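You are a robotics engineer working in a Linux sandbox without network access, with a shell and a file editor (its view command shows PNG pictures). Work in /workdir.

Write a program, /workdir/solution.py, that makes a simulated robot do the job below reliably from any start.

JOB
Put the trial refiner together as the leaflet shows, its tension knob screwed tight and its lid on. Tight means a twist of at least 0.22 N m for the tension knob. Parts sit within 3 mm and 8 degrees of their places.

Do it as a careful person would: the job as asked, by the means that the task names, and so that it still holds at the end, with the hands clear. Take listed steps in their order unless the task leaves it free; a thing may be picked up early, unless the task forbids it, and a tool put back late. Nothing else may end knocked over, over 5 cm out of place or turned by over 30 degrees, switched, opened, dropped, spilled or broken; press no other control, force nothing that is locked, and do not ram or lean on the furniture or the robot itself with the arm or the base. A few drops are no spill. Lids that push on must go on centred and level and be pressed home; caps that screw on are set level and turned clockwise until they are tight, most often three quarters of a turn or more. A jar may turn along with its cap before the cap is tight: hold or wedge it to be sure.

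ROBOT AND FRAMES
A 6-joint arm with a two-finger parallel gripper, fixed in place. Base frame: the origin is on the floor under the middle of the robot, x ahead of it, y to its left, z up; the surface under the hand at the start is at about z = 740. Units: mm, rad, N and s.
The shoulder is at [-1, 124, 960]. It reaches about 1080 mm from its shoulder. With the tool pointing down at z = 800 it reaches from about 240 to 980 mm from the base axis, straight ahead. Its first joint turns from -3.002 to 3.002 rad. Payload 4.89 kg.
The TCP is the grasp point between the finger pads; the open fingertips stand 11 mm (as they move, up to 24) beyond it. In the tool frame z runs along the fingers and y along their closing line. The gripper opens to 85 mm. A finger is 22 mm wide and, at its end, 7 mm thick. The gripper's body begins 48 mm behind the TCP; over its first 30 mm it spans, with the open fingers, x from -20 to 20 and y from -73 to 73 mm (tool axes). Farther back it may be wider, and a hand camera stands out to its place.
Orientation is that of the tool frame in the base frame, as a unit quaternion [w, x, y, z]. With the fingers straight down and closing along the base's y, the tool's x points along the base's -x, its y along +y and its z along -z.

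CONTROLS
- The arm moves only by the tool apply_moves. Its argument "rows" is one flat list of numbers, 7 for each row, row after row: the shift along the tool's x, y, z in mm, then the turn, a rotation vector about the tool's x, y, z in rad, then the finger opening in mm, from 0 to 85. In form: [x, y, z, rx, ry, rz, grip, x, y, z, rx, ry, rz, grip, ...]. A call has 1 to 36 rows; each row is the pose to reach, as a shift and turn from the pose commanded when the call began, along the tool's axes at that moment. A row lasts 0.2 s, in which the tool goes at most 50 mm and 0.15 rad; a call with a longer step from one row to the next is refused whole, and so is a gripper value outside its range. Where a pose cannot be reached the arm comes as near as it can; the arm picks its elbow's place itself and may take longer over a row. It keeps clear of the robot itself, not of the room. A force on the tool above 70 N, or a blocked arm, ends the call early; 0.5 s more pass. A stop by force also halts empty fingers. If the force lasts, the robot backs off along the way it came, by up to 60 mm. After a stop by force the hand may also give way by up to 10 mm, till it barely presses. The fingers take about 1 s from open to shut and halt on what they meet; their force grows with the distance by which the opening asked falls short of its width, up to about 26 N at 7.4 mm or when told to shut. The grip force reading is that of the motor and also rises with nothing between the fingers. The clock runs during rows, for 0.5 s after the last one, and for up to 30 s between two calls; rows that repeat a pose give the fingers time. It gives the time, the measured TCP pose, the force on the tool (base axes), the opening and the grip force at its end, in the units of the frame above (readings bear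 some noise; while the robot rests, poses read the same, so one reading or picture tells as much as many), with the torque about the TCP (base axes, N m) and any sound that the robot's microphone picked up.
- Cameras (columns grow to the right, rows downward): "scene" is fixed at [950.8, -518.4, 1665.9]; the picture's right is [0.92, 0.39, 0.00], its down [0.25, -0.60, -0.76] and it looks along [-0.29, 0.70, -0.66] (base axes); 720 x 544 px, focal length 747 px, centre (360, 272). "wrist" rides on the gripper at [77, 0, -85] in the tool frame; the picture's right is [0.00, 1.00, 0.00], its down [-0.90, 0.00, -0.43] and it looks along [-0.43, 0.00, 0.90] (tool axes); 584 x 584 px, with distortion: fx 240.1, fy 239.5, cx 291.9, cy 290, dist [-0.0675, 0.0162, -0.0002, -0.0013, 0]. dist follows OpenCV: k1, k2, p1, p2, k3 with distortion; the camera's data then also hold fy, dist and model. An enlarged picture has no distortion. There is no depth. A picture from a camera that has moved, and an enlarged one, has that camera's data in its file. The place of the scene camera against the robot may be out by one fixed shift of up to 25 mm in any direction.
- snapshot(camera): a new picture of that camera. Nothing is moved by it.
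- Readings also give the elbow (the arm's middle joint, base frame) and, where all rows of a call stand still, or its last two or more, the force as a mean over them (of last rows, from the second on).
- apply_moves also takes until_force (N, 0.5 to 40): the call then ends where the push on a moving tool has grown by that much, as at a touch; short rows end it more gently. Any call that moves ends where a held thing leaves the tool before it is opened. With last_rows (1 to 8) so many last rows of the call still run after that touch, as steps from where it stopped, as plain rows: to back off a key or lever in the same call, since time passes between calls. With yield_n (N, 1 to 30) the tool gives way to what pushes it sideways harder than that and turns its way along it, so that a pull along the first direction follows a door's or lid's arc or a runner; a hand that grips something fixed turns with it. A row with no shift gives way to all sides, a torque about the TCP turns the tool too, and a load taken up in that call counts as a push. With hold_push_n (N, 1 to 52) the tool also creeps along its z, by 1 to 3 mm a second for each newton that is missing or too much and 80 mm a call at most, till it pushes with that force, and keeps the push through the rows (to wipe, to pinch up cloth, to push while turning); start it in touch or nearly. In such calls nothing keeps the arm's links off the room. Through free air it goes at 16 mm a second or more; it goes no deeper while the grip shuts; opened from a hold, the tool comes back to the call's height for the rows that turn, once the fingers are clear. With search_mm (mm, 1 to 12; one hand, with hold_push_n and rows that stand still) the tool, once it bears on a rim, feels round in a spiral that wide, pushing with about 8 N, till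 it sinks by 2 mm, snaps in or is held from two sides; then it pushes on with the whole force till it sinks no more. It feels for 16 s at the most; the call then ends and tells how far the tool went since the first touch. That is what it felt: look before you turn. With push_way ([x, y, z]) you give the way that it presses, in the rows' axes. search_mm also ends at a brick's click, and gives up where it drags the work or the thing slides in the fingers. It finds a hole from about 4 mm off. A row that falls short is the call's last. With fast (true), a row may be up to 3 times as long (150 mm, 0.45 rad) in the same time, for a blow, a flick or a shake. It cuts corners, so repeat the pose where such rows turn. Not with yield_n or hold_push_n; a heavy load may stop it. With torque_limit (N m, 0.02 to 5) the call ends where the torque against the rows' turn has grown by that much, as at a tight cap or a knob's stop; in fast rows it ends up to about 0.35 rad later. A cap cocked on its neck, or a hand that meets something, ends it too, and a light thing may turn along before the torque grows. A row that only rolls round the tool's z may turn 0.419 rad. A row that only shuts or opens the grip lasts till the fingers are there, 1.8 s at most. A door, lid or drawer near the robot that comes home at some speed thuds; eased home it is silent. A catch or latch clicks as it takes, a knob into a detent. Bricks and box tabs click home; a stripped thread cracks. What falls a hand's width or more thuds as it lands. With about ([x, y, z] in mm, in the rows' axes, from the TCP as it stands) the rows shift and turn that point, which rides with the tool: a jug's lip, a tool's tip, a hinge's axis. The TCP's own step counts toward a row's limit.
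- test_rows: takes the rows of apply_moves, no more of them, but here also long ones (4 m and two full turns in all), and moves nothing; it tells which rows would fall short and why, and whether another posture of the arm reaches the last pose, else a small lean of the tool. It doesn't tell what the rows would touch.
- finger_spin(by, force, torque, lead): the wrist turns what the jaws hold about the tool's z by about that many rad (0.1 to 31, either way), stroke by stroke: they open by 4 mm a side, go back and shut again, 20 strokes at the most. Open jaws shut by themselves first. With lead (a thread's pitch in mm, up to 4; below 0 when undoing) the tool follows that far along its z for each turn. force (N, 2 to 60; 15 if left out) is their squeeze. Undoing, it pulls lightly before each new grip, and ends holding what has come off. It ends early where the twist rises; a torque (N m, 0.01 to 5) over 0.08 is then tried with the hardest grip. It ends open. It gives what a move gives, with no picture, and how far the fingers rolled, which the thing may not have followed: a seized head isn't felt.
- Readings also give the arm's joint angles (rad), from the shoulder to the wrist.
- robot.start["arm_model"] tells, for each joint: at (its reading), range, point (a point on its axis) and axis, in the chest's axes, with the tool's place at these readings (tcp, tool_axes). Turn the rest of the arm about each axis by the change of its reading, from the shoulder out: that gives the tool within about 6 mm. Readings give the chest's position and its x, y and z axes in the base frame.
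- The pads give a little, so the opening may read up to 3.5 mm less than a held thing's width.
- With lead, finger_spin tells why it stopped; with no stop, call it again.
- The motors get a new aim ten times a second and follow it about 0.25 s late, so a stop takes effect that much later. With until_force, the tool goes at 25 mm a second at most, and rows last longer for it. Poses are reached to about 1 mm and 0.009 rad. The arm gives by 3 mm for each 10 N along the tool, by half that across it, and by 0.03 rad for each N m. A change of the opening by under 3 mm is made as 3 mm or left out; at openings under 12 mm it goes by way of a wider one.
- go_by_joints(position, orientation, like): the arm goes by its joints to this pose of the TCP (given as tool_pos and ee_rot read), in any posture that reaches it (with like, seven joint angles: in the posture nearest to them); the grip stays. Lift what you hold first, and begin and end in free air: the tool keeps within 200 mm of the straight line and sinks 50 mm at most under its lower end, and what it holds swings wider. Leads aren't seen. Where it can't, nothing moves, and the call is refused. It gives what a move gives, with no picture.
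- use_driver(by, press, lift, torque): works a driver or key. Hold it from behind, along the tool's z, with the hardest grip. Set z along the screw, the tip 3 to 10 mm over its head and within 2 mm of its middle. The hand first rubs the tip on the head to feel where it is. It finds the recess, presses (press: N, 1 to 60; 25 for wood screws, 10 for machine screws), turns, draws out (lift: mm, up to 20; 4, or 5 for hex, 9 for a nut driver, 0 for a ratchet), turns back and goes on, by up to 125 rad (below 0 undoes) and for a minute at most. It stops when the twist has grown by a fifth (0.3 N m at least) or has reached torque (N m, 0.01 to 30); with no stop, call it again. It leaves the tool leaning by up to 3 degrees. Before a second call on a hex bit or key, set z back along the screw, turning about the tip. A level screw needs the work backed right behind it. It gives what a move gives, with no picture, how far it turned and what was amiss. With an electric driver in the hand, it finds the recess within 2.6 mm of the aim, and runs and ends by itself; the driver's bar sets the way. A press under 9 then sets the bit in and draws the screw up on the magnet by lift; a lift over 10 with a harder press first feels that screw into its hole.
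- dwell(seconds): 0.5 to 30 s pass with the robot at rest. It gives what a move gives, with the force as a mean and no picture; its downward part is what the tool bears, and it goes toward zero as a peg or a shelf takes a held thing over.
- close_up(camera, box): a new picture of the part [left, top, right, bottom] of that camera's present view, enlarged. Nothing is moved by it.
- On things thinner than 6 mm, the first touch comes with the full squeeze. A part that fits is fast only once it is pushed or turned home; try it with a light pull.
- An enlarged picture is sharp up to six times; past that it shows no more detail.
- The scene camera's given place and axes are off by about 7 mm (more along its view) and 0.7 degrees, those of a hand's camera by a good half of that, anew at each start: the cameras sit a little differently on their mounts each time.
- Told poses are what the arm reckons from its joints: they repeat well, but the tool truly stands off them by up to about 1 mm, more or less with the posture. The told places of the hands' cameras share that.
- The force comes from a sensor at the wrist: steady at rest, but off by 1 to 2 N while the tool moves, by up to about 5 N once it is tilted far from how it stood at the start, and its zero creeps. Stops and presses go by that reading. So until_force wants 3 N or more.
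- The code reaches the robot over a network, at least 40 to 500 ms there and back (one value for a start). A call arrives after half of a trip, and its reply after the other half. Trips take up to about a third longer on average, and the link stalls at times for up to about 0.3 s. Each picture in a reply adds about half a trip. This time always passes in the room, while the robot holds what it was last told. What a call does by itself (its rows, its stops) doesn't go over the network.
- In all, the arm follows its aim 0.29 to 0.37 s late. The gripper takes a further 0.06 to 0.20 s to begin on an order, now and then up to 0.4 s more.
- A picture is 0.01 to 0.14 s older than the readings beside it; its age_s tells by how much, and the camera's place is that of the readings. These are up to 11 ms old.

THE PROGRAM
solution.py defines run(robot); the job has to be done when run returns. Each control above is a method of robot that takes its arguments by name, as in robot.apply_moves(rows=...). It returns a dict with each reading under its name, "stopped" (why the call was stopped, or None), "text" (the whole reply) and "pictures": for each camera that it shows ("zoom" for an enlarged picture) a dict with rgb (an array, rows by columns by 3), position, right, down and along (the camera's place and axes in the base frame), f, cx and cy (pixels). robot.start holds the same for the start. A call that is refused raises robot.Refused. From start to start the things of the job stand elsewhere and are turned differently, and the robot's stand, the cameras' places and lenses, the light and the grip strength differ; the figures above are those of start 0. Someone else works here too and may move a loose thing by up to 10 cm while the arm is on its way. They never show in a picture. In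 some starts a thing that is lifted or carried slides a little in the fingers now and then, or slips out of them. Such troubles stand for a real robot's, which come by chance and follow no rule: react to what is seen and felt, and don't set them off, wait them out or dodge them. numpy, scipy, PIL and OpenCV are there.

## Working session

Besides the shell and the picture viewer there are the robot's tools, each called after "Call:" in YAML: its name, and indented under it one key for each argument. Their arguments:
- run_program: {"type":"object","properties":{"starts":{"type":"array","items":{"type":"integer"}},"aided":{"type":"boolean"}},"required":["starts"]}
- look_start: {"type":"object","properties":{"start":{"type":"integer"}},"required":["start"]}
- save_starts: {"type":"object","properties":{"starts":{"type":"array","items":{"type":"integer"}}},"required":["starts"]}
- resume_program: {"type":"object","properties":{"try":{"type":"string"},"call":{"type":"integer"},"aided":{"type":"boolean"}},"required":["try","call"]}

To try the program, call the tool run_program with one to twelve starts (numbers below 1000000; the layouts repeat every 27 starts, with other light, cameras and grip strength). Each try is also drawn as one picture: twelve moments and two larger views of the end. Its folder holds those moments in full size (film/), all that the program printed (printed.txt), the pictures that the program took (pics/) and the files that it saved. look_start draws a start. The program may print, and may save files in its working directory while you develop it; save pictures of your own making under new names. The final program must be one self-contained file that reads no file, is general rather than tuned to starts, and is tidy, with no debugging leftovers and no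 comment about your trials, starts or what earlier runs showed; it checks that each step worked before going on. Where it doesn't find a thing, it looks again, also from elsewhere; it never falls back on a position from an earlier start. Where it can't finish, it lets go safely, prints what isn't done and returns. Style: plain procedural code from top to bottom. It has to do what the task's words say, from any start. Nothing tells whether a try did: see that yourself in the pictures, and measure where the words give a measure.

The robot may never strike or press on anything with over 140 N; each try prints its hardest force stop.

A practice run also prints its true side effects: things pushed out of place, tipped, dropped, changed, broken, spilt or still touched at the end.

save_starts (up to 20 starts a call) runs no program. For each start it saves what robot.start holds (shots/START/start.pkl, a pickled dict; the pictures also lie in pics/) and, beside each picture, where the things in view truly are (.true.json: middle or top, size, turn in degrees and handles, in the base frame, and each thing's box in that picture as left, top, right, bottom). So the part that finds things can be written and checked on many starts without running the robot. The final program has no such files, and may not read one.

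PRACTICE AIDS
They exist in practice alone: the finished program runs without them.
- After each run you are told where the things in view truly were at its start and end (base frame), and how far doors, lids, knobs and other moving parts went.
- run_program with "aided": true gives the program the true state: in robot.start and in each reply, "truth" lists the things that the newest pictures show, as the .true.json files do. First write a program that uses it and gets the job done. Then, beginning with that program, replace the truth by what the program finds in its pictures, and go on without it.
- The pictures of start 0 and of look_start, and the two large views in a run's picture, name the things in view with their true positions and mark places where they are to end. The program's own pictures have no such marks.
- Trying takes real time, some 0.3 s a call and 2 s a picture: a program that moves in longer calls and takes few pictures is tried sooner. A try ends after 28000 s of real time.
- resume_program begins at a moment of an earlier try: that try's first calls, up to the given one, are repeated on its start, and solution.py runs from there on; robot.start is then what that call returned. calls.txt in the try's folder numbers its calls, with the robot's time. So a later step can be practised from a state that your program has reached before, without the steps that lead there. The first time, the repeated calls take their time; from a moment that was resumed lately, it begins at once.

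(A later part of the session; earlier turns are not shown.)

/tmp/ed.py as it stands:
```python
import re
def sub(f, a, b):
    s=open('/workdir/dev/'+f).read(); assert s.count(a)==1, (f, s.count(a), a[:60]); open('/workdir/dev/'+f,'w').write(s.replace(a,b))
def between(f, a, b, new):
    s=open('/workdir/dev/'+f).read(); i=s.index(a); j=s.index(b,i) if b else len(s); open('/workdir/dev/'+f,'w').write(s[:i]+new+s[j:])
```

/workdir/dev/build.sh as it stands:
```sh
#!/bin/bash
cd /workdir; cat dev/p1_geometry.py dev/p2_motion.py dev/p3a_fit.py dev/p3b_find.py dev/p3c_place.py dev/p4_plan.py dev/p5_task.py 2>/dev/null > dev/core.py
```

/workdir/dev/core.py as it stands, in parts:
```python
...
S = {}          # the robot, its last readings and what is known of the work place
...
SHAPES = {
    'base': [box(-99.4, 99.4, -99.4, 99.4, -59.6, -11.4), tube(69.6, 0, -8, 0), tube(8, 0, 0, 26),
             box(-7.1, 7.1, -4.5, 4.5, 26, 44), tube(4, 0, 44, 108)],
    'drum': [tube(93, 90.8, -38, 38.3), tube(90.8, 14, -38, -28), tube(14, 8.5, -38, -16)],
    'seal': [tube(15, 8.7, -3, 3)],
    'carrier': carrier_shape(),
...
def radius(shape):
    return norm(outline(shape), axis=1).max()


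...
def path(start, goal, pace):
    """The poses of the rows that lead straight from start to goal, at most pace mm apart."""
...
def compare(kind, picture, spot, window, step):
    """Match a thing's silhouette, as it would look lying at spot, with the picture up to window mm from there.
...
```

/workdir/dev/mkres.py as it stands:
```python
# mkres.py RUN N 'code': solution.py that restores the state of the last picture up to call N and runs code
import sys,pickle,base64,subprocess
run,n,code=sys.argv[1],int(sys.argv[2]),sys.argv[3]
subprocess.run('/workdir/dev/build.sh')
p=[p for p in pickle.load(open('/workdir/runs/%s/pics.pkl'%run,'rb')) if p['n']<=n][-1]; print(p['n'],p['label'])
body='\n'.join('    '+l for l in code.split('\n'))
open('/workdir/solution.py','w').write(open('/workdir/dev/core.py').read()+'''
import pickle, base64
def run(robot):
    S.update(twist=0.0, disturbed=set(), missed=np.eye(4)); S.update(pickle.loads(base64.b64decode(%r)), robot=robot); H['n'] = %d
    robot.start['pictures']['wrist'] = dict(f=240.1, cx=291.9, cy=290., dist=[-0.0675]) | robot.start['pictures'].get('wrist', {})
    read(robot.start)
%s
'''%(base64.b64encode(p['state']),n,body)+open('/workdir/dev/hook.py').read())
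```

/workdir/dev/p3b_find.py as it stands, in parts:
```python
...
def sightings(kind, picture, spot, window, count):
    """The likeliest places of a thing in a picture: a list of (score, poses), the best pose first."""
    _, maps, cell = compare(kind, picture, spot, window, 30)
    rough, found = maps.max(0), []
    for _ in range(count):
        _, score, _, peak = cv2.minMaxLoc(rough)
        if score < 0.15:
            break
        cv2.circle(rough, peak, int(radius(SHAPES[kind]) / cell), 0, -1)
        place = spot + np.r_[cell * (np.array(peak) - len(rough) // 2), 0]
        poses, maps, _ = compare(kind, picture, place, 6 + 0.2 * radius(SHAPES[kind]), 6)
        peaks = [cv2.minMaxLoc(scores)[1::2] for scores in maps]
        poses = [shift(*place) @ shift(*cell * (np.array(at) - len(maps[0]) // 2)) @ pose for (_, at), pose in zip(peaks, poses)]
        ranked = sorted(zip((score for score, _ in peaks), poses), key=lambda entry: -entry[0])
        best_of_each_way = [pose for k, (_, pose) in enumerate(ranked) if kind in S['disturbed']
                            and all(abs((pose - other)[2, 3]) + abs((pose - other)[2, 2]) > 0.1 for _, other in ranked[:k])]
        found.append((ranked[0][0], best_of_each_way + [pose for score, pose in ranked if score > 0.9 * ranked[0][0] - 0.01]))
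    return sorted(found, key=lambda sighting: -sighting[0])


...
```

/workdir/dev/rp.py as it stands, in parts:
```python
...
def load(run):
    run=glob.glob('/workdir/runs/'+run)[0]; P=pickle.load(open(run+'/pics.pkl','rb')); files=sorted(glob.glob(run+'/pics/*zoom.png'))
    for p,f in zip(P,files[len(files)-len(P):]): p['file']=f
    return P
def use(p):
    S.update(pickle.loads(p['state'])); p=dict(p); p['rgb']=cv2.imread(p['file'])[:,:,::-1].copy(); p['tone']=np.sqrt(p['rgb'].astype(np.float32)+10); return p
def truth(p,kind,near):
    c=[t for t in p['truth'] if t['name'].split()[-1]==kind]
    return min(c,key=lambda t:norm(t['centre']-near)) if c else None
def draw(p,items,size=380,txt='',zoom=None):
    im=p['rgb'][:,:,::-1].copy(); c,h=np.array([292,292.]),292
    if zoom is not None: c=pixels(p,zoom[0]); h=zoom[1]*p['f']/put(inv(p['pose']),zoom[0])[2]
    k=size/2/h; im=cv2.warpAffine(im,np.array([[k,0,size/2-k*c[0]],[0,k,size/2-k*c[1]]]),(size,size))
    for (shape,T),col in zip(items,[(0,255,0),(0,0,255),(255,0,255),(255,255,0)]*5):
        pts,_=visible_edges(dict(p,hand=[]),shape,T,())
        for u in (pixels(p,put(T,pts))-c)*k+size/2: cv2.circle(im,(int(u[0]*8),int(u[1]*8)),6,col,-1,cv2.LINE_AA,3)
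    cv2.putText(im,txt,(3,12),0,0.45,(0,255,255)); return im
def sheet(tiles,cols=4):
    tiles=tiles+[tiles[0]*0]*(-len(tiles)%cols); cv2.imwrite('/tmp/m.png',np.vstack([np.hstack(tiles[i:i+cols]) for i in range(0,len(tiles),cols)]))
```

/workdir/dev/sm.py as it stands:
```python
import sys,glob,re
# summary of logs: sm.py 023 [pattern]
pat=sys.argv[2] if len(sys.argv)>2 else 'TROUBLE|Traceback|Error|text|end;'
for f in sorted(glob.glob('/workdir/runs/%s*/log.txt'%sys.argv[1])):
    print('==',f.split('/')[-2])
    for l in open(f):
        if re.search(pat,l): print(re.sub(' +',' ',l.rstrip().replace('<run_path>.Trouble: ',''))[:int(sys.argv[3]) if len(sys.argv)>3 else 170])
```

View /tmp/m.png

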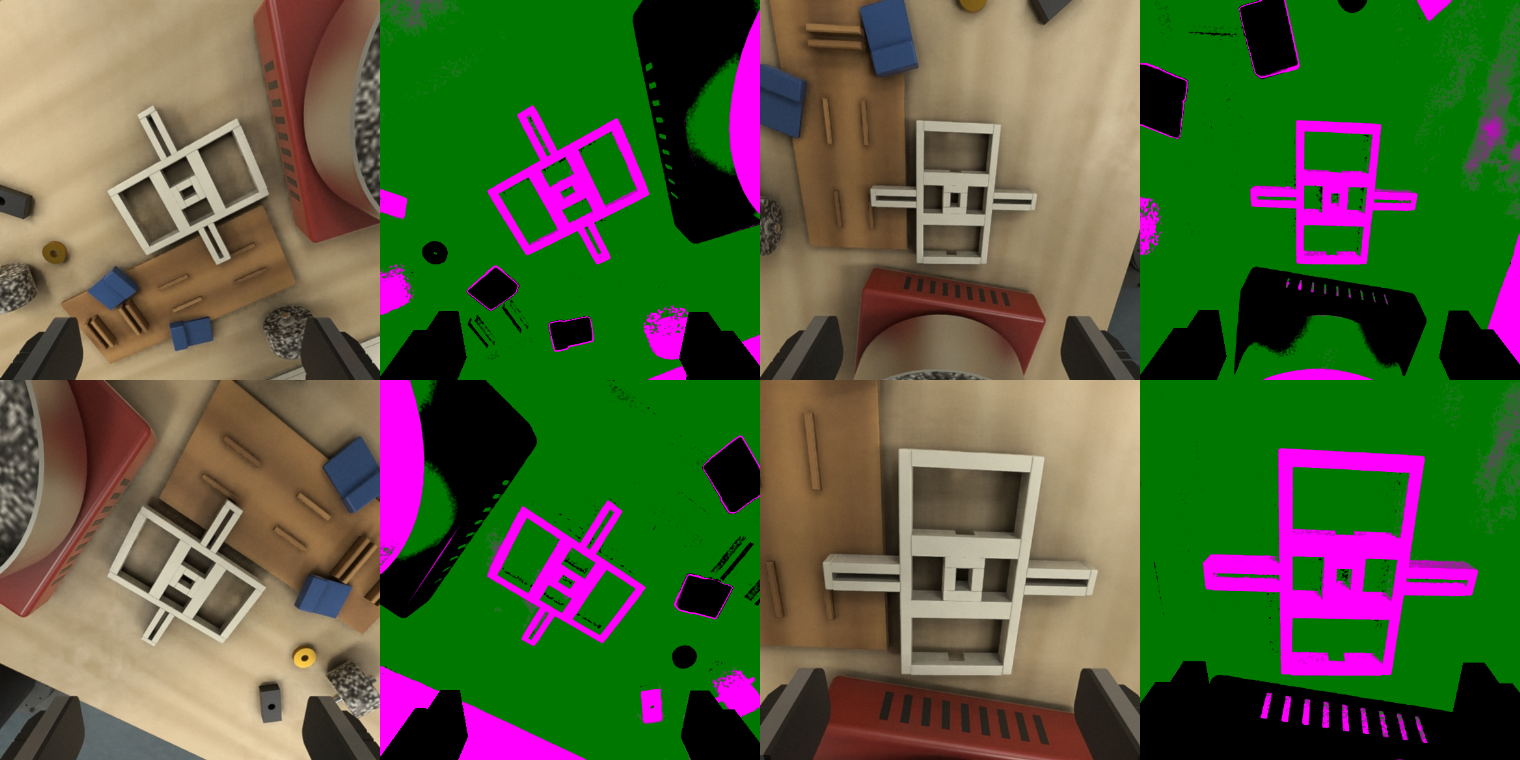

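```bash
cd /workdir; cat > /tmp/a.py <<'E'
import sys; sys.path.insert(0,'/workdir/dev')
from rp import *
P=load('034_start174'); kind='carrier'; T=[]
M=[p for p in P if p['label']=='measure']
for p in (M[0],M[2],M[4]):
    q=use(p); S['disturbed']=set()
    for z in (0,6):
        poses,maps,cell=compare(kind,q,np.array([723.7,342.5,S['table']+z]),12,2)
        sc=maps.reshape(len(maps),-1).max(1); k=sc.argmax(); print(z,cell,2*k,sc[k-4:k+5])
    poses,maps,cell=compare(kind,q,np.array([728,345,S['table']]),115,30)
    print([(round(float(m.max()),2),cell*(np.array(cv2.minMaxLoc(m)[3])-len(m)//2)) for m in maps])
E
python3 /tmp/a.py
```

```text
0 3.527592132035675 136 [0.51 0.58 0.68 0.72 0.74 0.67 0.6  0.51 0.45]
6 3.527592132035675 134 [0.44 0.52 0.6  0.67 0.75 0.74 0.69 0.61 0.52]
[(0.2, array([-14.11, -35.28])), (0.25, array([-31.75,   0.  ])), (0.26, array([-7.06, 28.22])), (0.2, array([-31.75, -10.58])), (0.28, array([-7.06, -7.06])), (0.28, array([-7.06, -7.06]))]
0 3.527592132035675 136 [0.53 0.6  0.67 0.73 0.75 0.72 0.64 0.58 0.47]
6 3.527592132035675 136 [0.54 0.62 0.68 0.75 0.78 0.74 0.66 0.6  0.49]
[(0.23, array([ 3.53, 28.22])), (0.25, array([21.17, -3.53])), (0.24, array([ -3.53, -31.75])), (0.2, array([-35.28, -10.58])), (0.31, array([-14.11,  -7.06])), (0.34, array([0.  , 7.06]))]
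0 3.527592132035675 136 [0.48 0.56 0.63 0.64 0.64 0.62 0.55 0.47 0.41]
6 3.527592132035675 136 [0.48 0.56 0.62 0.63 0.65 0.6  0.55 0.48 0.42]
[(0.2, array([ 3.53, 24.69])), (0.24, array([-31.75,  -3.53])), (0.23, array([-7.06, 17.64])), (0.2, array([24.69,  3.53])), (0.28, array([-10.58, -10.58])), (0.26, array([-10.58, -10.58]))]
```

```bash
cd /workdir; cat > /tmp/e2.py <<'E'
import sys; sys.path.insert(0,'/tmp')
from ed import *
sub('p3b_find.py', "compare(kind, picture, spot, window, 30)", "compare(kind, picture, spot, window, 10 if radius(SHAPES[kind]) > 60 else 30)")
E
python3 /tmp/e2.py; python3 dev/mkres.py 033_start174 156 "for kind in ['carrier', 'roller']: fit_part(kind)"
```

```text
156 measure
```

Call:
resume_program:
  try: "033_start174"
  call: 156
  aided: true

```text
start 174: the program ran to its end; ended at 670 s after 115 calls; force stops 0; side effects: none; picture: runs/035_start174/film.png
truly, at the start (base frame, mm): trial refiner base middle [589.0, 490.0, 829.0], turned -54.0 degrees; refiner drum middle [362.0, 597.0, 778.0], turned -42.0 degrees; spindle seal middle [225.0, 859.0, 743.0], turned -26.0 degrees; stone carrier middle [671.0, 262.0, 749.0], turned -32.0 degrees; granite roller middle [846.0, 511.0, 770.0], turned 39.0 degrees; drum wiper middle [861.0, 292.0, 754.0], turned 150.0 degrees; granite roller middle [884.0, 177.0, 770.0], turned -155.0 degrees; drum wiper middle [895.0, 401.0, 754.0], turned -64.0 degrees; pressure block middle [790.0, 161.0, 747.0], turned 87.0 degrees; tension spring middle [369.0, 814.0, 753.0], turned 91.0 degrees; spring collar middle [838.0, 218.0, 744.0], turned 154.0 degrees; drum lid middle [529.0, 766.0, 754.0], turned -36.0 degrees; tension knob middle [267.0, 715.0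, 755.0], turned 142.0 degrees
truly, at the end (base frame, mm): trial refiner base middle [589.0, 490.0, 829.0], turned -54.0 degrees; refiner drum middle [588.0, 490.0, 848.0], turned -64.0 degrees; spindle seal middle [589.0, 490.0, 835.0], turned -69.0 degrees; stone carrier middle [589.0, 489.0, 847.0], turned 127.0 degrees; granite roller middle [563.0, 524.0, 850.0], turned -53.0 degrees; drum wiper middle [861.0, 292.0, 754.0], turned 150.0 degrees; granite roller middle [884.0, 177.0, 770.0], turned -155.0 degrees; drum wiper middle [895.0, 401.0, 754.0], turned -64.0 degrees; pressure block middle [790.0, 161.0, 747.0], turned 87.0 degrees; tension spring middle [369.0, 814.0, 753.0], turned 91.0 degrees; spring collar middle [838.0, 218.0, 744.0], turned 154.0 degrees; drum lid middle [529.0, 766.0, 754.0], turned -36.0 degrees; tension knob middle [267.0, 715.0, 755.0], turned 142.0 degrees; draining board middle [849.0, 368.0, 752.0], turned -45.0 degrees; leaflet middle [932.0, 683.0, 873.0], turned -43.0 degrees
```

```bash
cd /workdir; sed 's/  */ /g; s/<run_path>.Trouble: //; s/stop apply_moves stopped in//' runs/035_start174/log.txt | cut -c1-160 | head -60
```

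```text
 160 366 carrier measured 0.63 err [ 0.8 -0.5 -0. ] dyaw 0 tilt 176/177 moved 6
 160 366 plan seats=0 cost 11.9 lean 45
 166 389 picked 78.0
 172 404  row 11: guard [360.9, 607.6, 854.1] [1.0, 2.0, -0.4] 78.0
 172 407 put down at 2.1
 181 425 carrier measured 0.56 err [ 0.9 -0. -0.2] dyaw 67 tilt 90/90 moved 1
 181 425 plan seats=0 cost 1.3 lean 55
 187 459 picked 78.0
 193 473  row 11: guard [711.6, 276.8, 760.9] [0.9, 0.1, 1.8] 78.0
 193 476 put down at 1.3
 213 507 survey leaflet(934,681) board(849,366) lid(530,766) carrier(672,260) wiper(862,292) wiper(900,400) collar(839,216) roller(885,175) roller(847,510) bloc
 217 532 carrier measured 0.76 err [ 0.5 -1.1 -0.9] dyaw -0 tilt 0/0 moved 1
 217 532 plan seats=1 cost 1.0 lean 0
 223 548 picked 23.9
 228 557 in hand [0. 0. 0.] [0. 0. 0.] err [ 0.8 0.2 -0.6] dyaw 0 tilt 1/0
 230 561  row 34: guard [589.6, 488.4, 881.5] [-0.3, 0.7, -1.0] 23.9
 231 569  row 8: it sank and bears again, or is held from two sides [588.6, 489.6, 873.4] [1.2, 0.1, 0.7] 23.9
 231 574 pushed 64.3 {'search_mm': 3} [1.2, 0.1, 0.7]
 231 574 lowered to 1.2
 236 582  row 16: guard [589.8, 488.3, 880.7] [0.5, 0.0, 0.9] 12.9
 237 588 pushed 70.2 {} [-0.1, -1.8, 16.6]
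 238 591 pressed carrier
 245 604 seen carrier 0.80 [-0.1 0.9 -0.2] [-0.1 0.1 -0.5] | seat err [ 0.6 -1.9 -0.9] dyaw 1 tilt 0/0
 249 615 roller measured 0.67 err [ 0.4 -0.3 -0.9] dyaw 1 tilt 90/0 moved 1
 249 615 plan seats=1 cost 5.0 lean 15
 255 633 picked 60.0
 260 643 in hand [0. 0. 0.] [0. 0. 0.] err [ 0.7 -0.6 -0.2] dyaw 1 tilt 90/0
 261 643 follow -0.4 err [ 0.4 -1.2 -0.9] dyaw 0 tilt 0/0
 263 653 lowered to 10.3
 271 669 seen roller 0.69 [ 0.9 -2.4 1. ] [-0.9 0.8 0. ] | seat err [-0.2 2.1 -0.9] dyaw -1 tilt 90/7
 271 669 end; real 444 s, cpu 75 s
```

```bash
cd /workdir; python3 dev/mkres.py 033_start175 205 "fit_part('roller')"
```

```text
205 measure
```

Call:
resume_program:
  try: "033_start175"
  call: 205
  aided: true

```text
start 175: the program ran to its end; ended at 826 s after 96 calls; force stops 0; side effects: none; picture: runs/036_start175/film.png
truly, at the start (base frame, mm): trial refiner base middle [606.0, 523.0, 829.0], turned -48.0 degrees; refiner drum middle [340.0, 570.0, 778.0], turned -49.0 degrees; spindle seal middle [469.0, 421.0, 743.0], turned -102.0 degrees; stone carrier middle [709.0, 158.0, 749.0], turned -74.0 degrees; granite roller middle [789.0, 403.0, 778.0], turned -151.0 degrees; drum wiper middle [518.0, 353.0, 746.0], turned -97.0 degrees; granite roller middle [932.0, 380.0, 770.0], turned 97.0 degrees; drum wiper middle [685.0, 377.0, 754.0], turned -68.0 degrees; pressure block middle [992.0, 283.0, 747.0], turned 135.0 degrees; tension spring middle [348.0, 753.0, 753.0], turned -62.0 degrees; spring collar middle [827.0, 51.0, 744.0], turned 139.0 degrees; drum lid middle [484.0, 718.0, 754.0], turned -45.0 degrees; tension knob middle [153.0, 771.0, 755.0], turned 66.0 degrees
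truly, at the end (base frame, mm): trial refiner base middle [606.0, 523.0, 829.0], turned -48.0 degrees; refiner drum middle [606.0, 523.0, 848.0], turned -68.0 degrees; spindle seal middle [606.0, 523.0, 835.0], turned -104.0 degrees; stone carrier middle [606.0, 523.0, 847.0], turned -50.0 degrees; granite roller middle [576.0, 558.0, 850.0], turned 130.0 degrees; drum wiper middle [265.0, 455.0, 746.0], turned -176.0 degrees; granite roller middle [636.0, 487.0, 850.0], turned 130.0 degrees; drum wiper middle [755.0, 318.0, 754.0], turned -104.0 degrees; pressure block middle [992.0, 283.0, 747.0], turned 135.0 degrees; tension spring middle [348.0, 753.0, 753.0], turned -62.0 degrees; spring collar middle [827.0, 51.0, 744.0], turned 139.0 degrees; drum lid middle [484.0, 718.0, 754.0], turned -45.0 degrees; tension knob middle [153.0, 771.0, 755.0], turned 66.0 degrees; leaflet middle [826.0, 710.0, 873.0], turned -43.0 degrees; draining board middle [817.0, 322.0, 752.0], turned -46.0 degrees
The roller: it does not go down into its place.
```

```bash
cd /workdir; sed 's/  */ /g; s/<run_path>.Trouble: //; s/stop apply_moves stopped in//' runs/036_start175/log.txt | cut -c1-160 | head -50; python3 dev/sm.py 033 'DRAG|drag plan|measured.*moved [2-9][0-9]|pushed.*24' 120 | grep -A3 DRAG | grep -v '^--' | head -70
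```

```text
 209 556 roller measured 0.73 err [0.2 0.5 1. ] dyaw -7 tilt 21/71 moved 69
 209 556 plan None
 209 556 plan seats=0 cost 5.0 lean 27
 209 556 drag plan roller (array([ 0., 0., -1.]), array([ 49.5, -49.5, 0. ]))
 212 592  row 12: guard [794.7, 501.9, 812.8] [-0.3, -0.3, -0.2] 0.0
 213 601 pushed 1.1 {} [-2.2, 2.5, 4.1]
 219 612 roller measured 0.46 err [ 3. -2.8 -1. ] dyaw 54 tilt 19/72 moved 0
 219 612 plan seats=1 cost 8.7 lean 49
 224 632 picked 62.4
 230 644 in hand [ 2. -0. 1.3] [ 0. 25. 0.] err [-1.5 -0.3 0.8] dyaw 14 tilt 115/140
 231 644 follow 0.0 err [-0.2 0. -1. ] dyaw -0 tilt 0/0
 233 648  row 22: guard [641.7, 484.8, 898.1] [-0.9, 1.0, 0.1] 62.4
 236 656 in hand [0. 0. 0.] [-0. -0. 0.] err [-1.5 -1.1 0.8] dyaw 12 tilt 90/148
 237 656 follow -0.6 err [-0.5 -0.3 -1. ] dyaw 0 tilt 0/0
 239 660  row 20: guard [641.4, 484.1, 898.7] [-0.9, 0.6, -0.3] 62.0
 242 668 in hand [0. 0. 0.] [-0. -0. 0.] err [-1.5 -0.3 0.8] dyaw 11 tilt 90/148
 243 668 follow -0.8 err [-0.6 -0.5 -1. ] dyaw -0 tilt 0/0
 245 671  row 20: guard [640.6, 483.7, 898.5] [-0.8, 0.5, -0.1] 62.0
 246 678 TROUBLE it does not go down into its place
 252 694  row 12: the arm was blocked (hand on something outside) [571.2, 323.4, 953.5] [-1.5, -3.6, 2.0] 62.0
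 253 708 text heard: thud
 254 710  row 6: the arm was blocked (hand on something outside) [573.9, 304.4, 938.0] [-1.7, -4.1, 4.7] 72.4
 274 747 survey leaflet(824,709) board(802,327) lid(485,717) wiper(261,454) wiper(755,316) collar(826,51) roller(723,401) block(990,283) knob(152,771) spring(34
 278 766 roller measured 0.80 err [-1.1 0.2 0.9] dyaw -4 tilt 19/104 moved 1
 278 766 plan seats=1 cost 5.0 lean 56
 284 788 picked 59.6
 290 800 in hand [0. 0. 0.] [-0. -0. 0.] err [ 0.3 -1.4 -0.2] dyaw -0 tilt 90/138
 291 800 follow -1.4 err [ 0.6 -0.8 -1. ] dyaw 0 tilt 0/0
 293 809 lowered to 11.6
 301 826 seen roller 0.80 [-0.2 -1.6 1.4] [-0.1 -0.8 0.1] | seat err [-0.4 1.8 -1. ] dyaw 0 tilt 90/139
 301 826 end; real 1093 s, cpu 81 s
 176 427 FORCED DRAG wiper
 176 427 drag plan wiper (array([ 0.1, 0.2, -1. ]), array([64.7, 26.8, 0. ]))
 242 642 wiper measured 0.72 err [1.6 0.7 1.3] dyaw -1 tilt 81/81 moved 46
 393 990 FORCED DRAG collar
 393 990 drag plan collar (array([ 0. , 0.2, -1. ]), array([-49.5, 49.5, 0. ]))
== 033_start164
 23 44 pushed 24.3 {} [-0.7, -0.3, 4.8]
 370 857 FORCED DRAG spring
 370 857 drag plan spring (array([-0.2, 0.1, -1. ]), array([-64.7, -26.8, 0. ]))
 426 990 FORCED DRAG knob
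 426 990 drag plan knob (array([ 0., -0., -1.]), array([-49.5, 49.5, 0. ]))
== 033_start167
 23 43 pushed 24.7 {} [-0.6, -0.9, 3.8]
 72 164 FORCED DRAG seal
 72 164 drag plan seal (array([ 0., 0., -1.]), array([ 49.5, -49.5, 0. ]))
 281 641 FORCED DRAG block
 281 641 drag plan block (array([-0.2, 0. , -1. ]), array([-64.7, 26.8, 0. ]))
== 033_start169
 23 50 pushed 24.5 {} [-0.4, 0.3, 4.0]
 178 458 FORCED DRAG wiper
 178 458 drag plan wiper (array([ 0.4, -0.2, -0.9]), array([21.2, 21.2, 0. ]))
 318 812 FORCED DRAG spring
 318 812 drag plan spring (array([-0.2, -0.1, -1. ]), array([-49.5, -49.5, 0. ]))
== 033_start170
 23 48 pushed 24.2 {} [-0.5, 1.2, 5.2]
 91 221 FORCED DRAG seal
 91 221 drag plan seal (array([ 0., 0., -1.]), array([-26.8, -64.7, 0. ]))
 252 638 roller measured 0.58 err [-0.8 -0.9 -0.4] dyaw -0 tilt 90/68 moved 22
 389 970 FORCED DRAG block
 389 970 drag plan block (array([ 0. , 0.5, -0.9]), array([26.8, 64.7, 0. ]))
== 033_start171
 24 46 pushed 24.0 {} [-0.7, -0.5, 4.6]
 361 854 FORCED DRAG collar
 361 854 drag plan collar (array([-0.2, -0.1, -1. ]), array([-49.5, -49.5, 0. ]))
 395 932 FORCED DRAG knob
 395 932 drag plan knob (array([ 0.2, 0.4, -0.9]), array([ -0., -70., 0.]))
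 407 964 knob measured 0.96 err [ 1.1 -0.5 -0.4] dyaw -0 tilt 0/0 moved 71
 460 1083 knob measured 0.59 err [-0.6 0.7 2.5] dyaw -27 tilt 67/67 moved 81
```

```bash
cd /workdir; cat > /tmp/a.py <<'E'
import sys; sys.path.insert(0,'/workdir/dev')
from rp import *
P=load('036_start175'); kind='roller'; T=[]
for i,p in enumerate(P):
    if 214<p['n']<237:
        nxt=pickle.loads(P[i+1]['state']); q=use(p); t=truth(p,kind,p['tool'][:3,3]); print(p['n'],p['label'],t['centre'],t['yaw'],t['tilt'],p['tool'][:3,2])
        it=[(SHAPES[kind],x) for k,x in nxt['loose'] if k==kind]
        if nxt['held']: it=[(SHAPES[kind],p['tool']@nxt['held']['held'])]
        if p['label']!='lower': T.append(draw(q,it,txt=str(p['n'])+p['label'],zoom=(np.array(t['centre']),60)))
sheet(T,5)
E
python3 /tmp/a.py; grep -h -A1 "plan seats=0" runs/033*/log.txt | grep picked | tr -s ' ' | tr '\n' ';'; sed -n '40,52p' runs/036_start175/calls.txt | cut -c1-200
```

```text
217 measure [840.0, 448.0, 766.0] 114.0 72 [ 0.03  0.01 -1.  ]
219 measure [840.0, 448.0, 766.0] 114.0 72 [ 0. -0. -1.]
222 grasp [840.0, 448.0, 766.0] 114.0 72 [-0.21  0.73 -0.65]
230 regauge [638.0, 488.0, 934.0] 117.0 140 [-0.33  0.38 -0.86]
231 lower [638.0, 488.0, 934.0] 117.0 140 [-0.33  0.38 -0.86]
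236 regauge [637.0, 491.0, 936.0] 120.0 148 [-0.55  0.61 -0.57]
 193 531 picked 37.1; 253 596 picked 38.1; 315 738 picked 50.0; 405 917 picked 36.7; 196 529 picked 37.9; 239 607 picked 59.6; 204 498 picked 37.2; 412 978 picked 36.7; 466 1097 picked 36.7;40 74.3 s apply_moves
41 74.4 s close_up
42 79.5 s apply_moves
43 79.6 s close_up
44 97.8 s apply_moves
45 97.9 s close_up
46 102.5 s apply_moves
47 102.7 s close_up
48 105.4 s apply_moves
49 109.8 s apply_moves
50 110.0 s close_up
51 113.9 s apply_moves
52 116.0 s apply_moves
```

View /tmp/m.png

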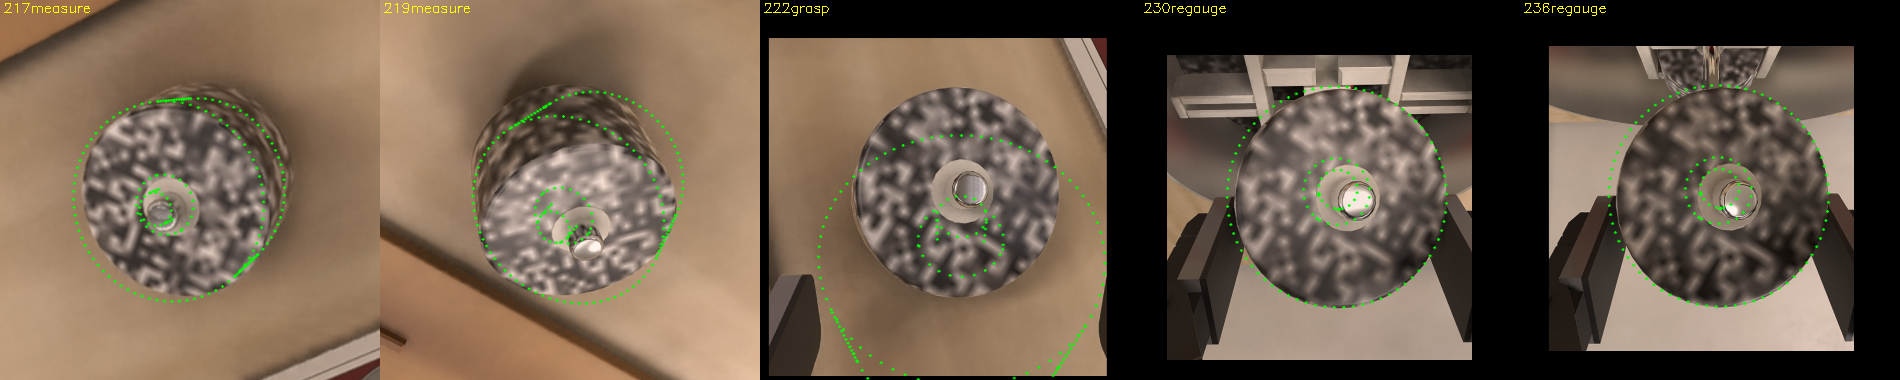

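View /workdir/runs/036_start175/film.png

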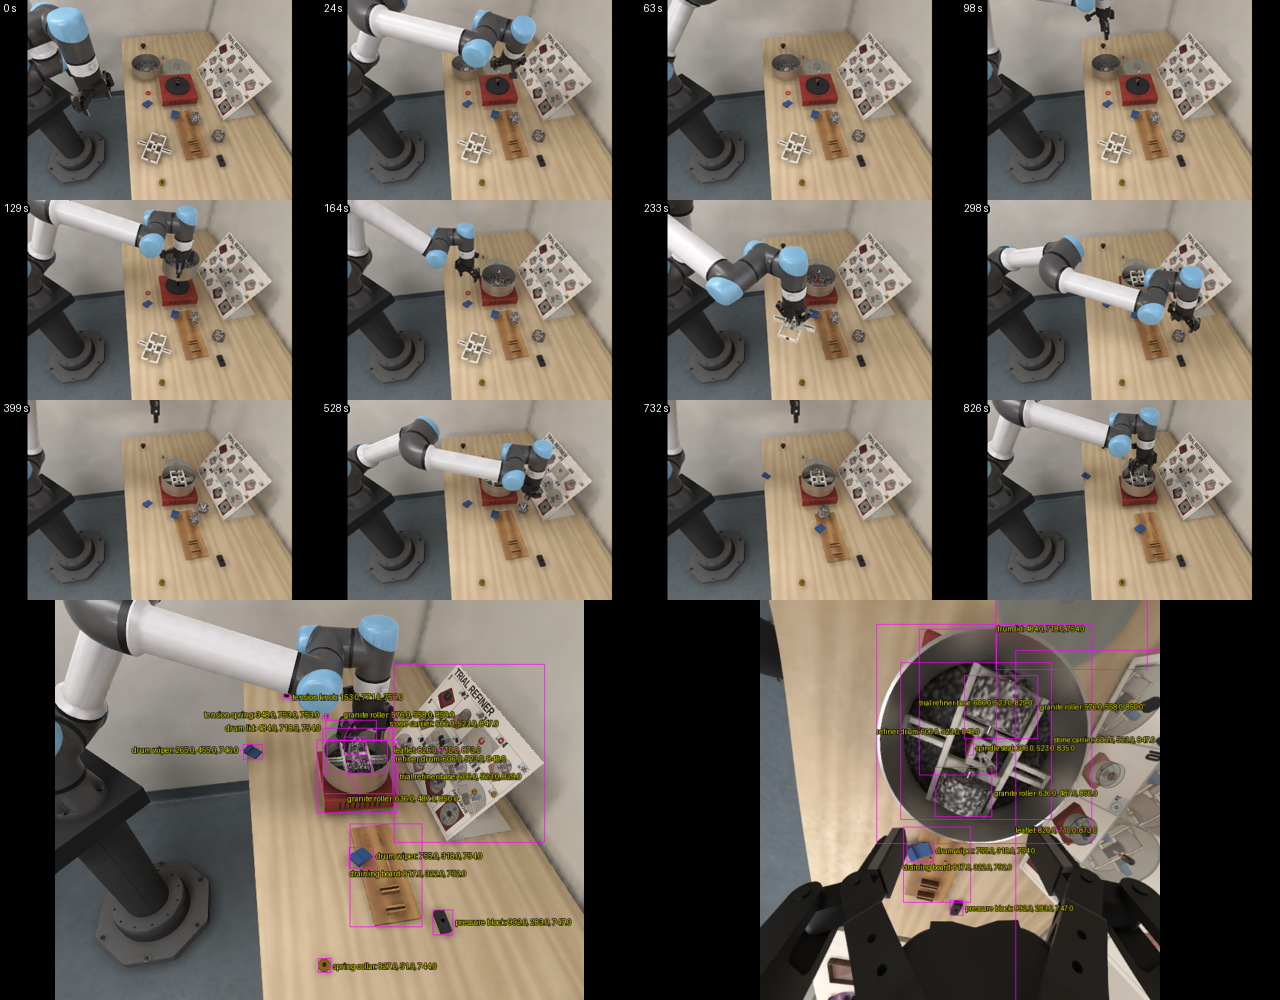

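```bash
cd /workdir; ls; ls dev; wc -l dev/p*.py; cat dev/p1_geometry.py dev/p2_motion.py
```

```text
dev
pics
runs
shots
solution.py
start0
tab.py
build.sh
cal.pkl
core.py
core_v4.py
data.py
e1.py
e10.py
e11.py
e12.py
e13.py
e14.py
e15.py
e16.py
e2.py
e3.py
e4.py
e5.py
e6.py
e7.py
e8.py
e9.py
fin.py
geo.py
gview.py
hook.py
hook_drop.py
lay.py
lib0.py
lib1.py
lib2.py
meas.py
meas2.py
mk.sh
mkres.py
mont.py
p1_geometry.py
p2_motion.py
p3a_fit.py
p3b_find.py
p3c_place.py
p4_plan.py
p5_old.py
p5_task.py
p5_v2.py
p5_v4.py
rp.py
sm.py
t1.py
t10.py
t11.py
t12.py
t13.py
t14.py
t15.py
t16.py
t17.py
t18.py
t19.py
t2.py
t20.py
t21.py
t22.py
t23.py
t24.py
t25.py
t26.py
t27.py
t28.py
t29.py
t3.py
t4.py
t5.py
t6.py
t7.py
t8.py
t9.py
   186 dev/p1_geometry.py
   125 dev/p2_motion.py
    99 dev/p3a_fit.py
   185 dev/p3b_find.py
    54 dev/p3c_place.py
   155 dev/p4_plan.py
   420 dev/p5_old.py
   613 dev/p5_task.py
   531 dev/p5_v2.py
   574 dev/p5_v4.py
  2942 total
"""Put the trial refiner together: drum, seal, carrier, rollers, wipers, block, spring, collar, knob, lid.

Poses are 4 x 4 matrices in the base frame, lengths are in mm. Each part has a model of boxes and
tubes, which serves both to measure it in the hand camera's pictures and to keep the hand clear of it.
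"""
from functools import lru_cache
from itertools import islice

import cv2
import numpy as np
from numpy.linalg import inv, norm
from scipy.spatial.transform import Rotation

S = {}          # the robot, its last readings and what is known of the work place


class Trouble(Exception):
    """A step that cannot be finished."""


# ---------------------------------------------------------------- poses and shapes

def shift(x=0.0, y=0.0, z=0.0):
    pose = np.eye(4)
    pose[:3, 3] = x, y, z
    return pose


def turn(x=0.0, y=0.0, z=0.0):
    pose = np.eye(4)
    pose[:3, :3] = Rotation.from_rotvec([x, y, z]).as_matrix()
    return pose


def from_row(row):
    return shift(*row[:3]) @ turn(*row[3:6])


def as_row(pose):
    return np.r_[pose[:3, 3], Rotation.from_matrix(pose[:3, :3]).as_rotvec()]


def put(pose, points):
    return np.asarray(points, float) @ pose[:3, :3].T + pose[:3, 3]


def unit(vector):
    return vector / (norm(vector, axis=-1, keepdims=True) + 1e-12)


def heading(vector):
    return np.arctan2(vector[1], vector[0])


def angle(a, b):
    return np.arccos(np.clip(np.dot(a, b), -1, 1))


def box(x0, x1, y0, y1, z0, z1):
    return 'box', ((x0 + x1) / 2, (y0 + y1) / 2, (z0 + z1) / 2), (abs(x1 - x0) / 2, abs(y1 - y0) / 2, abs(z1 - z0) / 2)


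def tube(radius, bore, z0, z1, lobes=0.0):
    return 'tube', (0, 0, (z0 + z1) / 2), (radius, bore, (z1 - z0) / 2, lobes)


def distance(shape, points):
    """Signed distance from a shape to points in its frame."""
    best = np.full(points.shape[:-1], 1e3)
    for form, centre, size in shape:
        q = points - centre
        if form == 'box':
            d = np.abs(q) - size
        else:
            r = np.hypot(q[..., 0], q[..., 1])
            outer = size[0] + (size[3] * np.cos(6 * np.arctan2(q[..., 1], q[..., 0])) if size[3] else 0)
            d = np.stack([np.maximum(r - outer, size[1] - r if size[1] else -1e3), np.abs(q[..., 2]) - size[2]], -1)
        best = np.minimum(best, norm(np.maximum(d, 0), axis=-1) + np.minimum(d.max(-1), 0))
    return best


def edges(shape, pitch, eye=None):
    """Middles and spans of short pieces of a shape's edges, with its tubes' outlines as seen from eye."""
    lines = []
    for form, centre, size in shape:
        if form == 'box':
            for axis in range(3):
                run = np.linspace(-1, 1, max(2, int(2 * size[axis] / pitch)) + 1)
                for a, b in ((-1, -1), (-1, 1), (1, -1), (1, 1)):
                    lines.append(centre + np.roll(np.c_[run, 0 * run + a, 0 * run + b], axis, 1) * size)
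            continue
        for radius, lobes in ((size[0], size[3]), (size[1], 0)):
            if radius:
                t = np.linspace(0, 2 * np.pi, max(16, int(2 * np.pi * radius / pitch)) + 1)
                r = radius + lobes * np.cos(6 * t)
                lines += [centre + np.c_[r * np.cos(t), r * np.sin(t), 0 * t + z] for z in (-size[2], size[2])]
        if eye is None:
            sides = np.arange(8) * np.pi / 4
        else:
            spread = np.arccos(min(1, size[0] / (norm(eye[:2]) + 1e-9)))
            sides = [] if size[3] else heading(eye) + np.array([spread, -spread])
        z = np.linspace(-size[2], size[2], max(2, int(2 * size[2] / pitch)) + 1)
        lines += [centre + np.c_[0 * z + size[0] * np.cos(t), 0 * z + size[0] * np.sin(t), z] for t in sides]
    return np.vstack([(l[1:] + l[:-1]) / 2 for l in lines]), np.vstack([l[1:] - l[:-1] for l in lines])


def carrier_shape():
    shape = []
    for s in (-1, 1):
        shape += [box(-71.7, 71.7, 32.2 * s, 39 * s, -9, 9), box(-8.7, 8.7, 79.5 * s, 84 * s, -9, 9),
                  box(7.5 * s, 14.5 * s, -12, 12, -9, 9), box(-7.5, 7.5, 4.9 * s, 12 * s, -9, 9),
                  box(63.6 * s, 71.7 * s, -5.7, 5.7, -9, -3), box(14.5 * s, 26.6 * s, -5.7, 5.7, -9, -3)]
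        for t in (-1, 1):
            shape += [box(2.55 * t, 8.7 * t, 39 * s, 79.5 * s, -9, 9),
                      box(63.6 * s, 71.7 * s, 5.7 * t, 32.2 * t, -9, 8),
                      box(14.5 * s, 26.6 * s, 5.7 * t, 32.2 * t, -9, 8)]
    return shape


def board_shape():
    shape = [box(-135, 135, -55, 55, -4, 4)]
    for s in (-1, 1):
        shape += [box(x + 2.6 * s, x + 7.6 * s, -22, 22, 4, 19.7) for x in (60, 110)]
        shape += [box(x - 20, x + 20, 15.8 * s, 19.8 * s, 4, 7) for x in (-90, -5)]
    return shape


# A part's frame lies in its middle, with z along its bore, its axle or (wiper) towards its head.
# The base's frame lies in the middle of its platter, with x along the spindle's flats.
SHAPES = {
    'base': [box(-99.4, 99.4, -99.4, 99.4, -59.6, -11.4), tube(69.6, 0, -8, 0), tube(8, 0, 0, 26),
             box(-7.1, 7.1, -4.5, 4.5, 26, 44), tube(4, 0, 44, 108)],
    'drum': [tube(93, 90.8, -38, 38.3), tube(90.8, 14, -38, -28), tube(14, 8.5, -38, -16)],
    'seal': [tube(15, 8.7, -3, 3)],
    'carrier': carrier_shape(),
    'roller': [tube(29.7, 0, -16.7, 16.7), tube(9, 0, -17.3, 17.3), tube(4.9, 0, -25.7, 25.7)],
    'wiper': [box(-7, 7, -18.5, 18.5, 8, 26), box(-2, 2, -18.5, 18.5, -26, 8)],
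    'block': [box(-25, 25, -12, 12, -7, 7), tube(4.6, 0, -7.05, 7.05)],
    'spring': [tube(8.6, 6.3, -12.5, 12.2)],
    'collar': [tube(13, 4.5, -4, 4)],
    'knob': [tube(17.6, 0, 3.5, 15, 1.15), tube(9, 4, -15, 3.5)],
    'lid': [tube(94, 23.5, -8, -4), tube(27, 23.5, -4, 14)],
    'board': board_shape(),
    'leaflet': [box(-210, 210, -163, 163, -3, 0)],
}


def fingertip(opening):
    """How far the fingertips stand beyond the TCP."""
    return np.sqrt(57 ** 2 - (opening / 2 - 5) ** 2) - 32.3


def hand_shape(opening):
    tip, y = fingertip(opening), opening / 2
    shape = [box(-20, 20, -24, 24, -105, -48), box(-20, 20, -43, 43, -105, -65), tube(40, 0, -290, -105),
             box(-55, -32, -13, 13, -123, -85), box(64, 98, -13, 13, -118, -86)]
    for s in (-1, 1):
        shape += [box(-11, 11, y * s, (y + 7) * s, tip - 37.5, tip),
                  box(-7.5, 7.5, (y + 7) * s, (y + 14) * s, tip - 37.5, tip - 6.5),
                  box(-15, 15, y * s, (y + 34) * s, tip - 58, tip - 37.5),
                  box(-19, 19, min(y, 20) * s, max(68, y + 34) * s, -100, tip - 58)]
    return shape


@lru_cache(maxsize=4096)
def piece_outline(piece):
    return edges([piece], 6)[0]


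def outline(shape):
    return np.vstack([piece_outline(piece) for piece in shape])


def radius(shape):
    return norm(outline(shape), axis=1).max()


def clearance(shape, pose, things):
    """Least distance, up to 30 mm, between a shape at a pose and a list of (shape, pose)."""
    least = 30.0
    for other, place in things:
        for a, b, a_in_b in ((shape, other, inv(place) @ pose), (other, shape, inv(pose) @ place)):
            points, bounds = put(a_in_b, outline(a)), outline(b)
            points = points[((points > bounds.min(0) - least) & (points < bounds.max(0) + least)).all(1)]
            least = distance(b, points).min(initial=least)
    return least

# ---------------------------------------------------------------- the arm

DOWN = turn(y=np.pi)
SHOULDER = np.array([60.0, 0.0, 960.0])
FULL_STRETCH = 808
ROLL_LIMIT = 2.88
SWING_LIMIT = -1.86
CAMERA = shift(77, 0, -84.5) @ turn(y=-0.4449) @ turn(z=np.pi / 2)


def wrist_axes(position, along):
    """The arm's stretch, and the axes of its first two wrist joints, for a TCP and a tool direction."""
    wrist = position - 242 * along - SHOULDER
    swing = heading(wrist) - np.arcsin(min(1, 134 / norm(wrist[:2])))
    side = np.array([-np.sin(swing), np.cos(swing), 0])
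    out = unit(np.cross(along, side))
    return norm(wrist - 134 * side - 100 * out), side, out


def roll_of(pose):
    out = wrist_axes(pose[:3, 3], pose[:3, 2])[2]
    return np.arctan2(np.cross(pose[:3, 0], out) @ pose[:3, 2], -pose[:3, 0] @ out)


def rolled(position, along, roll):
    """The tool pose with this position and direction in which the last joint reads roll."""
    out = wrist_axes(position, along)[2]
    pose = shift(*position)
    pose[:3, :3] = np.c_[-out, np.cross(out, along), along]
    return pose @ turn(z=roll)


def way_into_reach(position, along):
    """The direction in which a TCP has to move for the arm to reach it; zero if it does already."""
    stretch, side, _ = wrist_axes(position, along)
    wrist = (position - 242 * along - SHOULDER) * [1, 1, 0]
    if np.arctan2(-side[0], side[1]) < SWING_LIMIT:
        return side
    return unit(wrist) * (1 if norm(wrist) < 370 else -1 if stretch > FULL_STRETCH else 0)


def reachable(pose):
    side = wrist_axes(pose[:3, 3], pose[:3, 2])[1]
    return (not way_into_reach(pose[:3, 3], pose[:3, 2]).any()
            and abs(side @ pose[:3, 2]) < 0.87 and abs(roll_of(pose)) < ROLL_LIMIT)


def within_reach(pose):
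    """The pose, shifted level until the arm reaches it."""
    position, along = pose[:3, 3], pose[:3, 2]
    for _ in range(200):
        way = way_into_reach(position, along)
        if not way.any():
            break
        position = position + 3 * way
    return rolled(position, along, roll_of(pose))


def wrist_clearance(pose, things):
    """Least distance between the arm's wrist joints and the things."""
    _, side, out = wrist_axes(pose[:3, 3], pose[:3, 2])
    joints = pose[:3, 3] - np.cumsum([242 * pose[:3, 2], 100 * out, 134 * side], 0)
    return min([joints[:, 2].min() - S['table']] + [distance(shape, put(inv(place), joints)).min() for shape, place in things]) - 66


def between(start, goal, share):
    if share == 1:
        return goal
    position = start[:3, 3] + share * (goal[:3, 3] - start[:3, 3])
    along = unit(start[:3, 2] + share * (goal[:3, 2] - start[:3, 2]))
    pose = rolled(position, along, roll_of(start) + share * (roll_of(goal) - roll_of(start)))
    return within_reach(pose) if norm((goal - start)[:2, 3]) > 20 else pose


def read(reply):
    w, x, y, z = reply['ee_rot']
    S['tool'] = shift(*S['offset'] + reply['tool_pos']) @ turn(*Rotation.from_quat([x, y, z, w]).as_rotvec())
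    S['width'] = reply['grip_width']
    S['reply'] = reply
    return reply


def send(poses, **options):
    """Run one call through these tool poses. Returns why it stopped early, or None."""
    rows = [[*as_row(inv(S['aim']) @ pose), S['grip']] for pose in poses]
    reply = read(S['robot'].apply_moves(rows=[float(v) for row in rows for v in row], **options))
    way = unit(poses[-1][:3, 3] - S['aim'][:3, 3])
    error = as_row(inv(poses[-1]) @ S['tool'])
    if 'hold_push_n' in options or norm(error[3:]) > 0.02:
        S['aim'] = S['tool']
    elif reply['stopped']:
        S['aim'] = shift(*way * (way @ (S['tool'] - poses[-1])[:3, 3])) @ poses[-1]
    else:
        S['aim'] = poses[-1] @ from_row(error * (0.25 * way.any() if norm(error[:3]) < 1.5 else 1))
    return reply['stopped']


def path(start, goal, pace):
    """The poses of the rows that lead straight from start to goal, at most pace mm apart."""
    swing = abs(roll_of(goal) - roll_of(start)) + angle(start[:3, 2], goal[:3, 2])
    count = int(max(norm((goal - start)[:3, 3]) / pace, swing / 0.14)) + 1
    while count < 400:
        poses = [between(start, goal, (k + 1) / count) for k in range(count)]
        steps = np.array([as_row(inv(a) @ b) for a, b in zip([start] + poses, poses)])
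        if norm(steps[:, :3], axis=1).max() < 48 and norm(steps[:, 3:], axis=1).max() < 0.14:
            return poses, 36 if swing < 2 else 18
        count += 1 + count // 8
    raise Trouble('the arm has no way to a pose')


def move(goal, pace=45, rest=0, **options):
    """Go straight to a pose and stand there for rest rows. Returns why it stopped early, or None."""
    for _ in range(8):
        poses, most = path(S['aim'], goal, pace)
        stopped = send(poses + [goal] * rest if len(poses) + rest <= most else poses[:most], **options)
        if stopped or len(poses) + rest <= most:
            return stopped
    return 'the arm does not get there'


def set_grip(opening):
    S['grip'] = float(np.clip(opening, 0, 85))
    return send([S['aim']] * 4)
```

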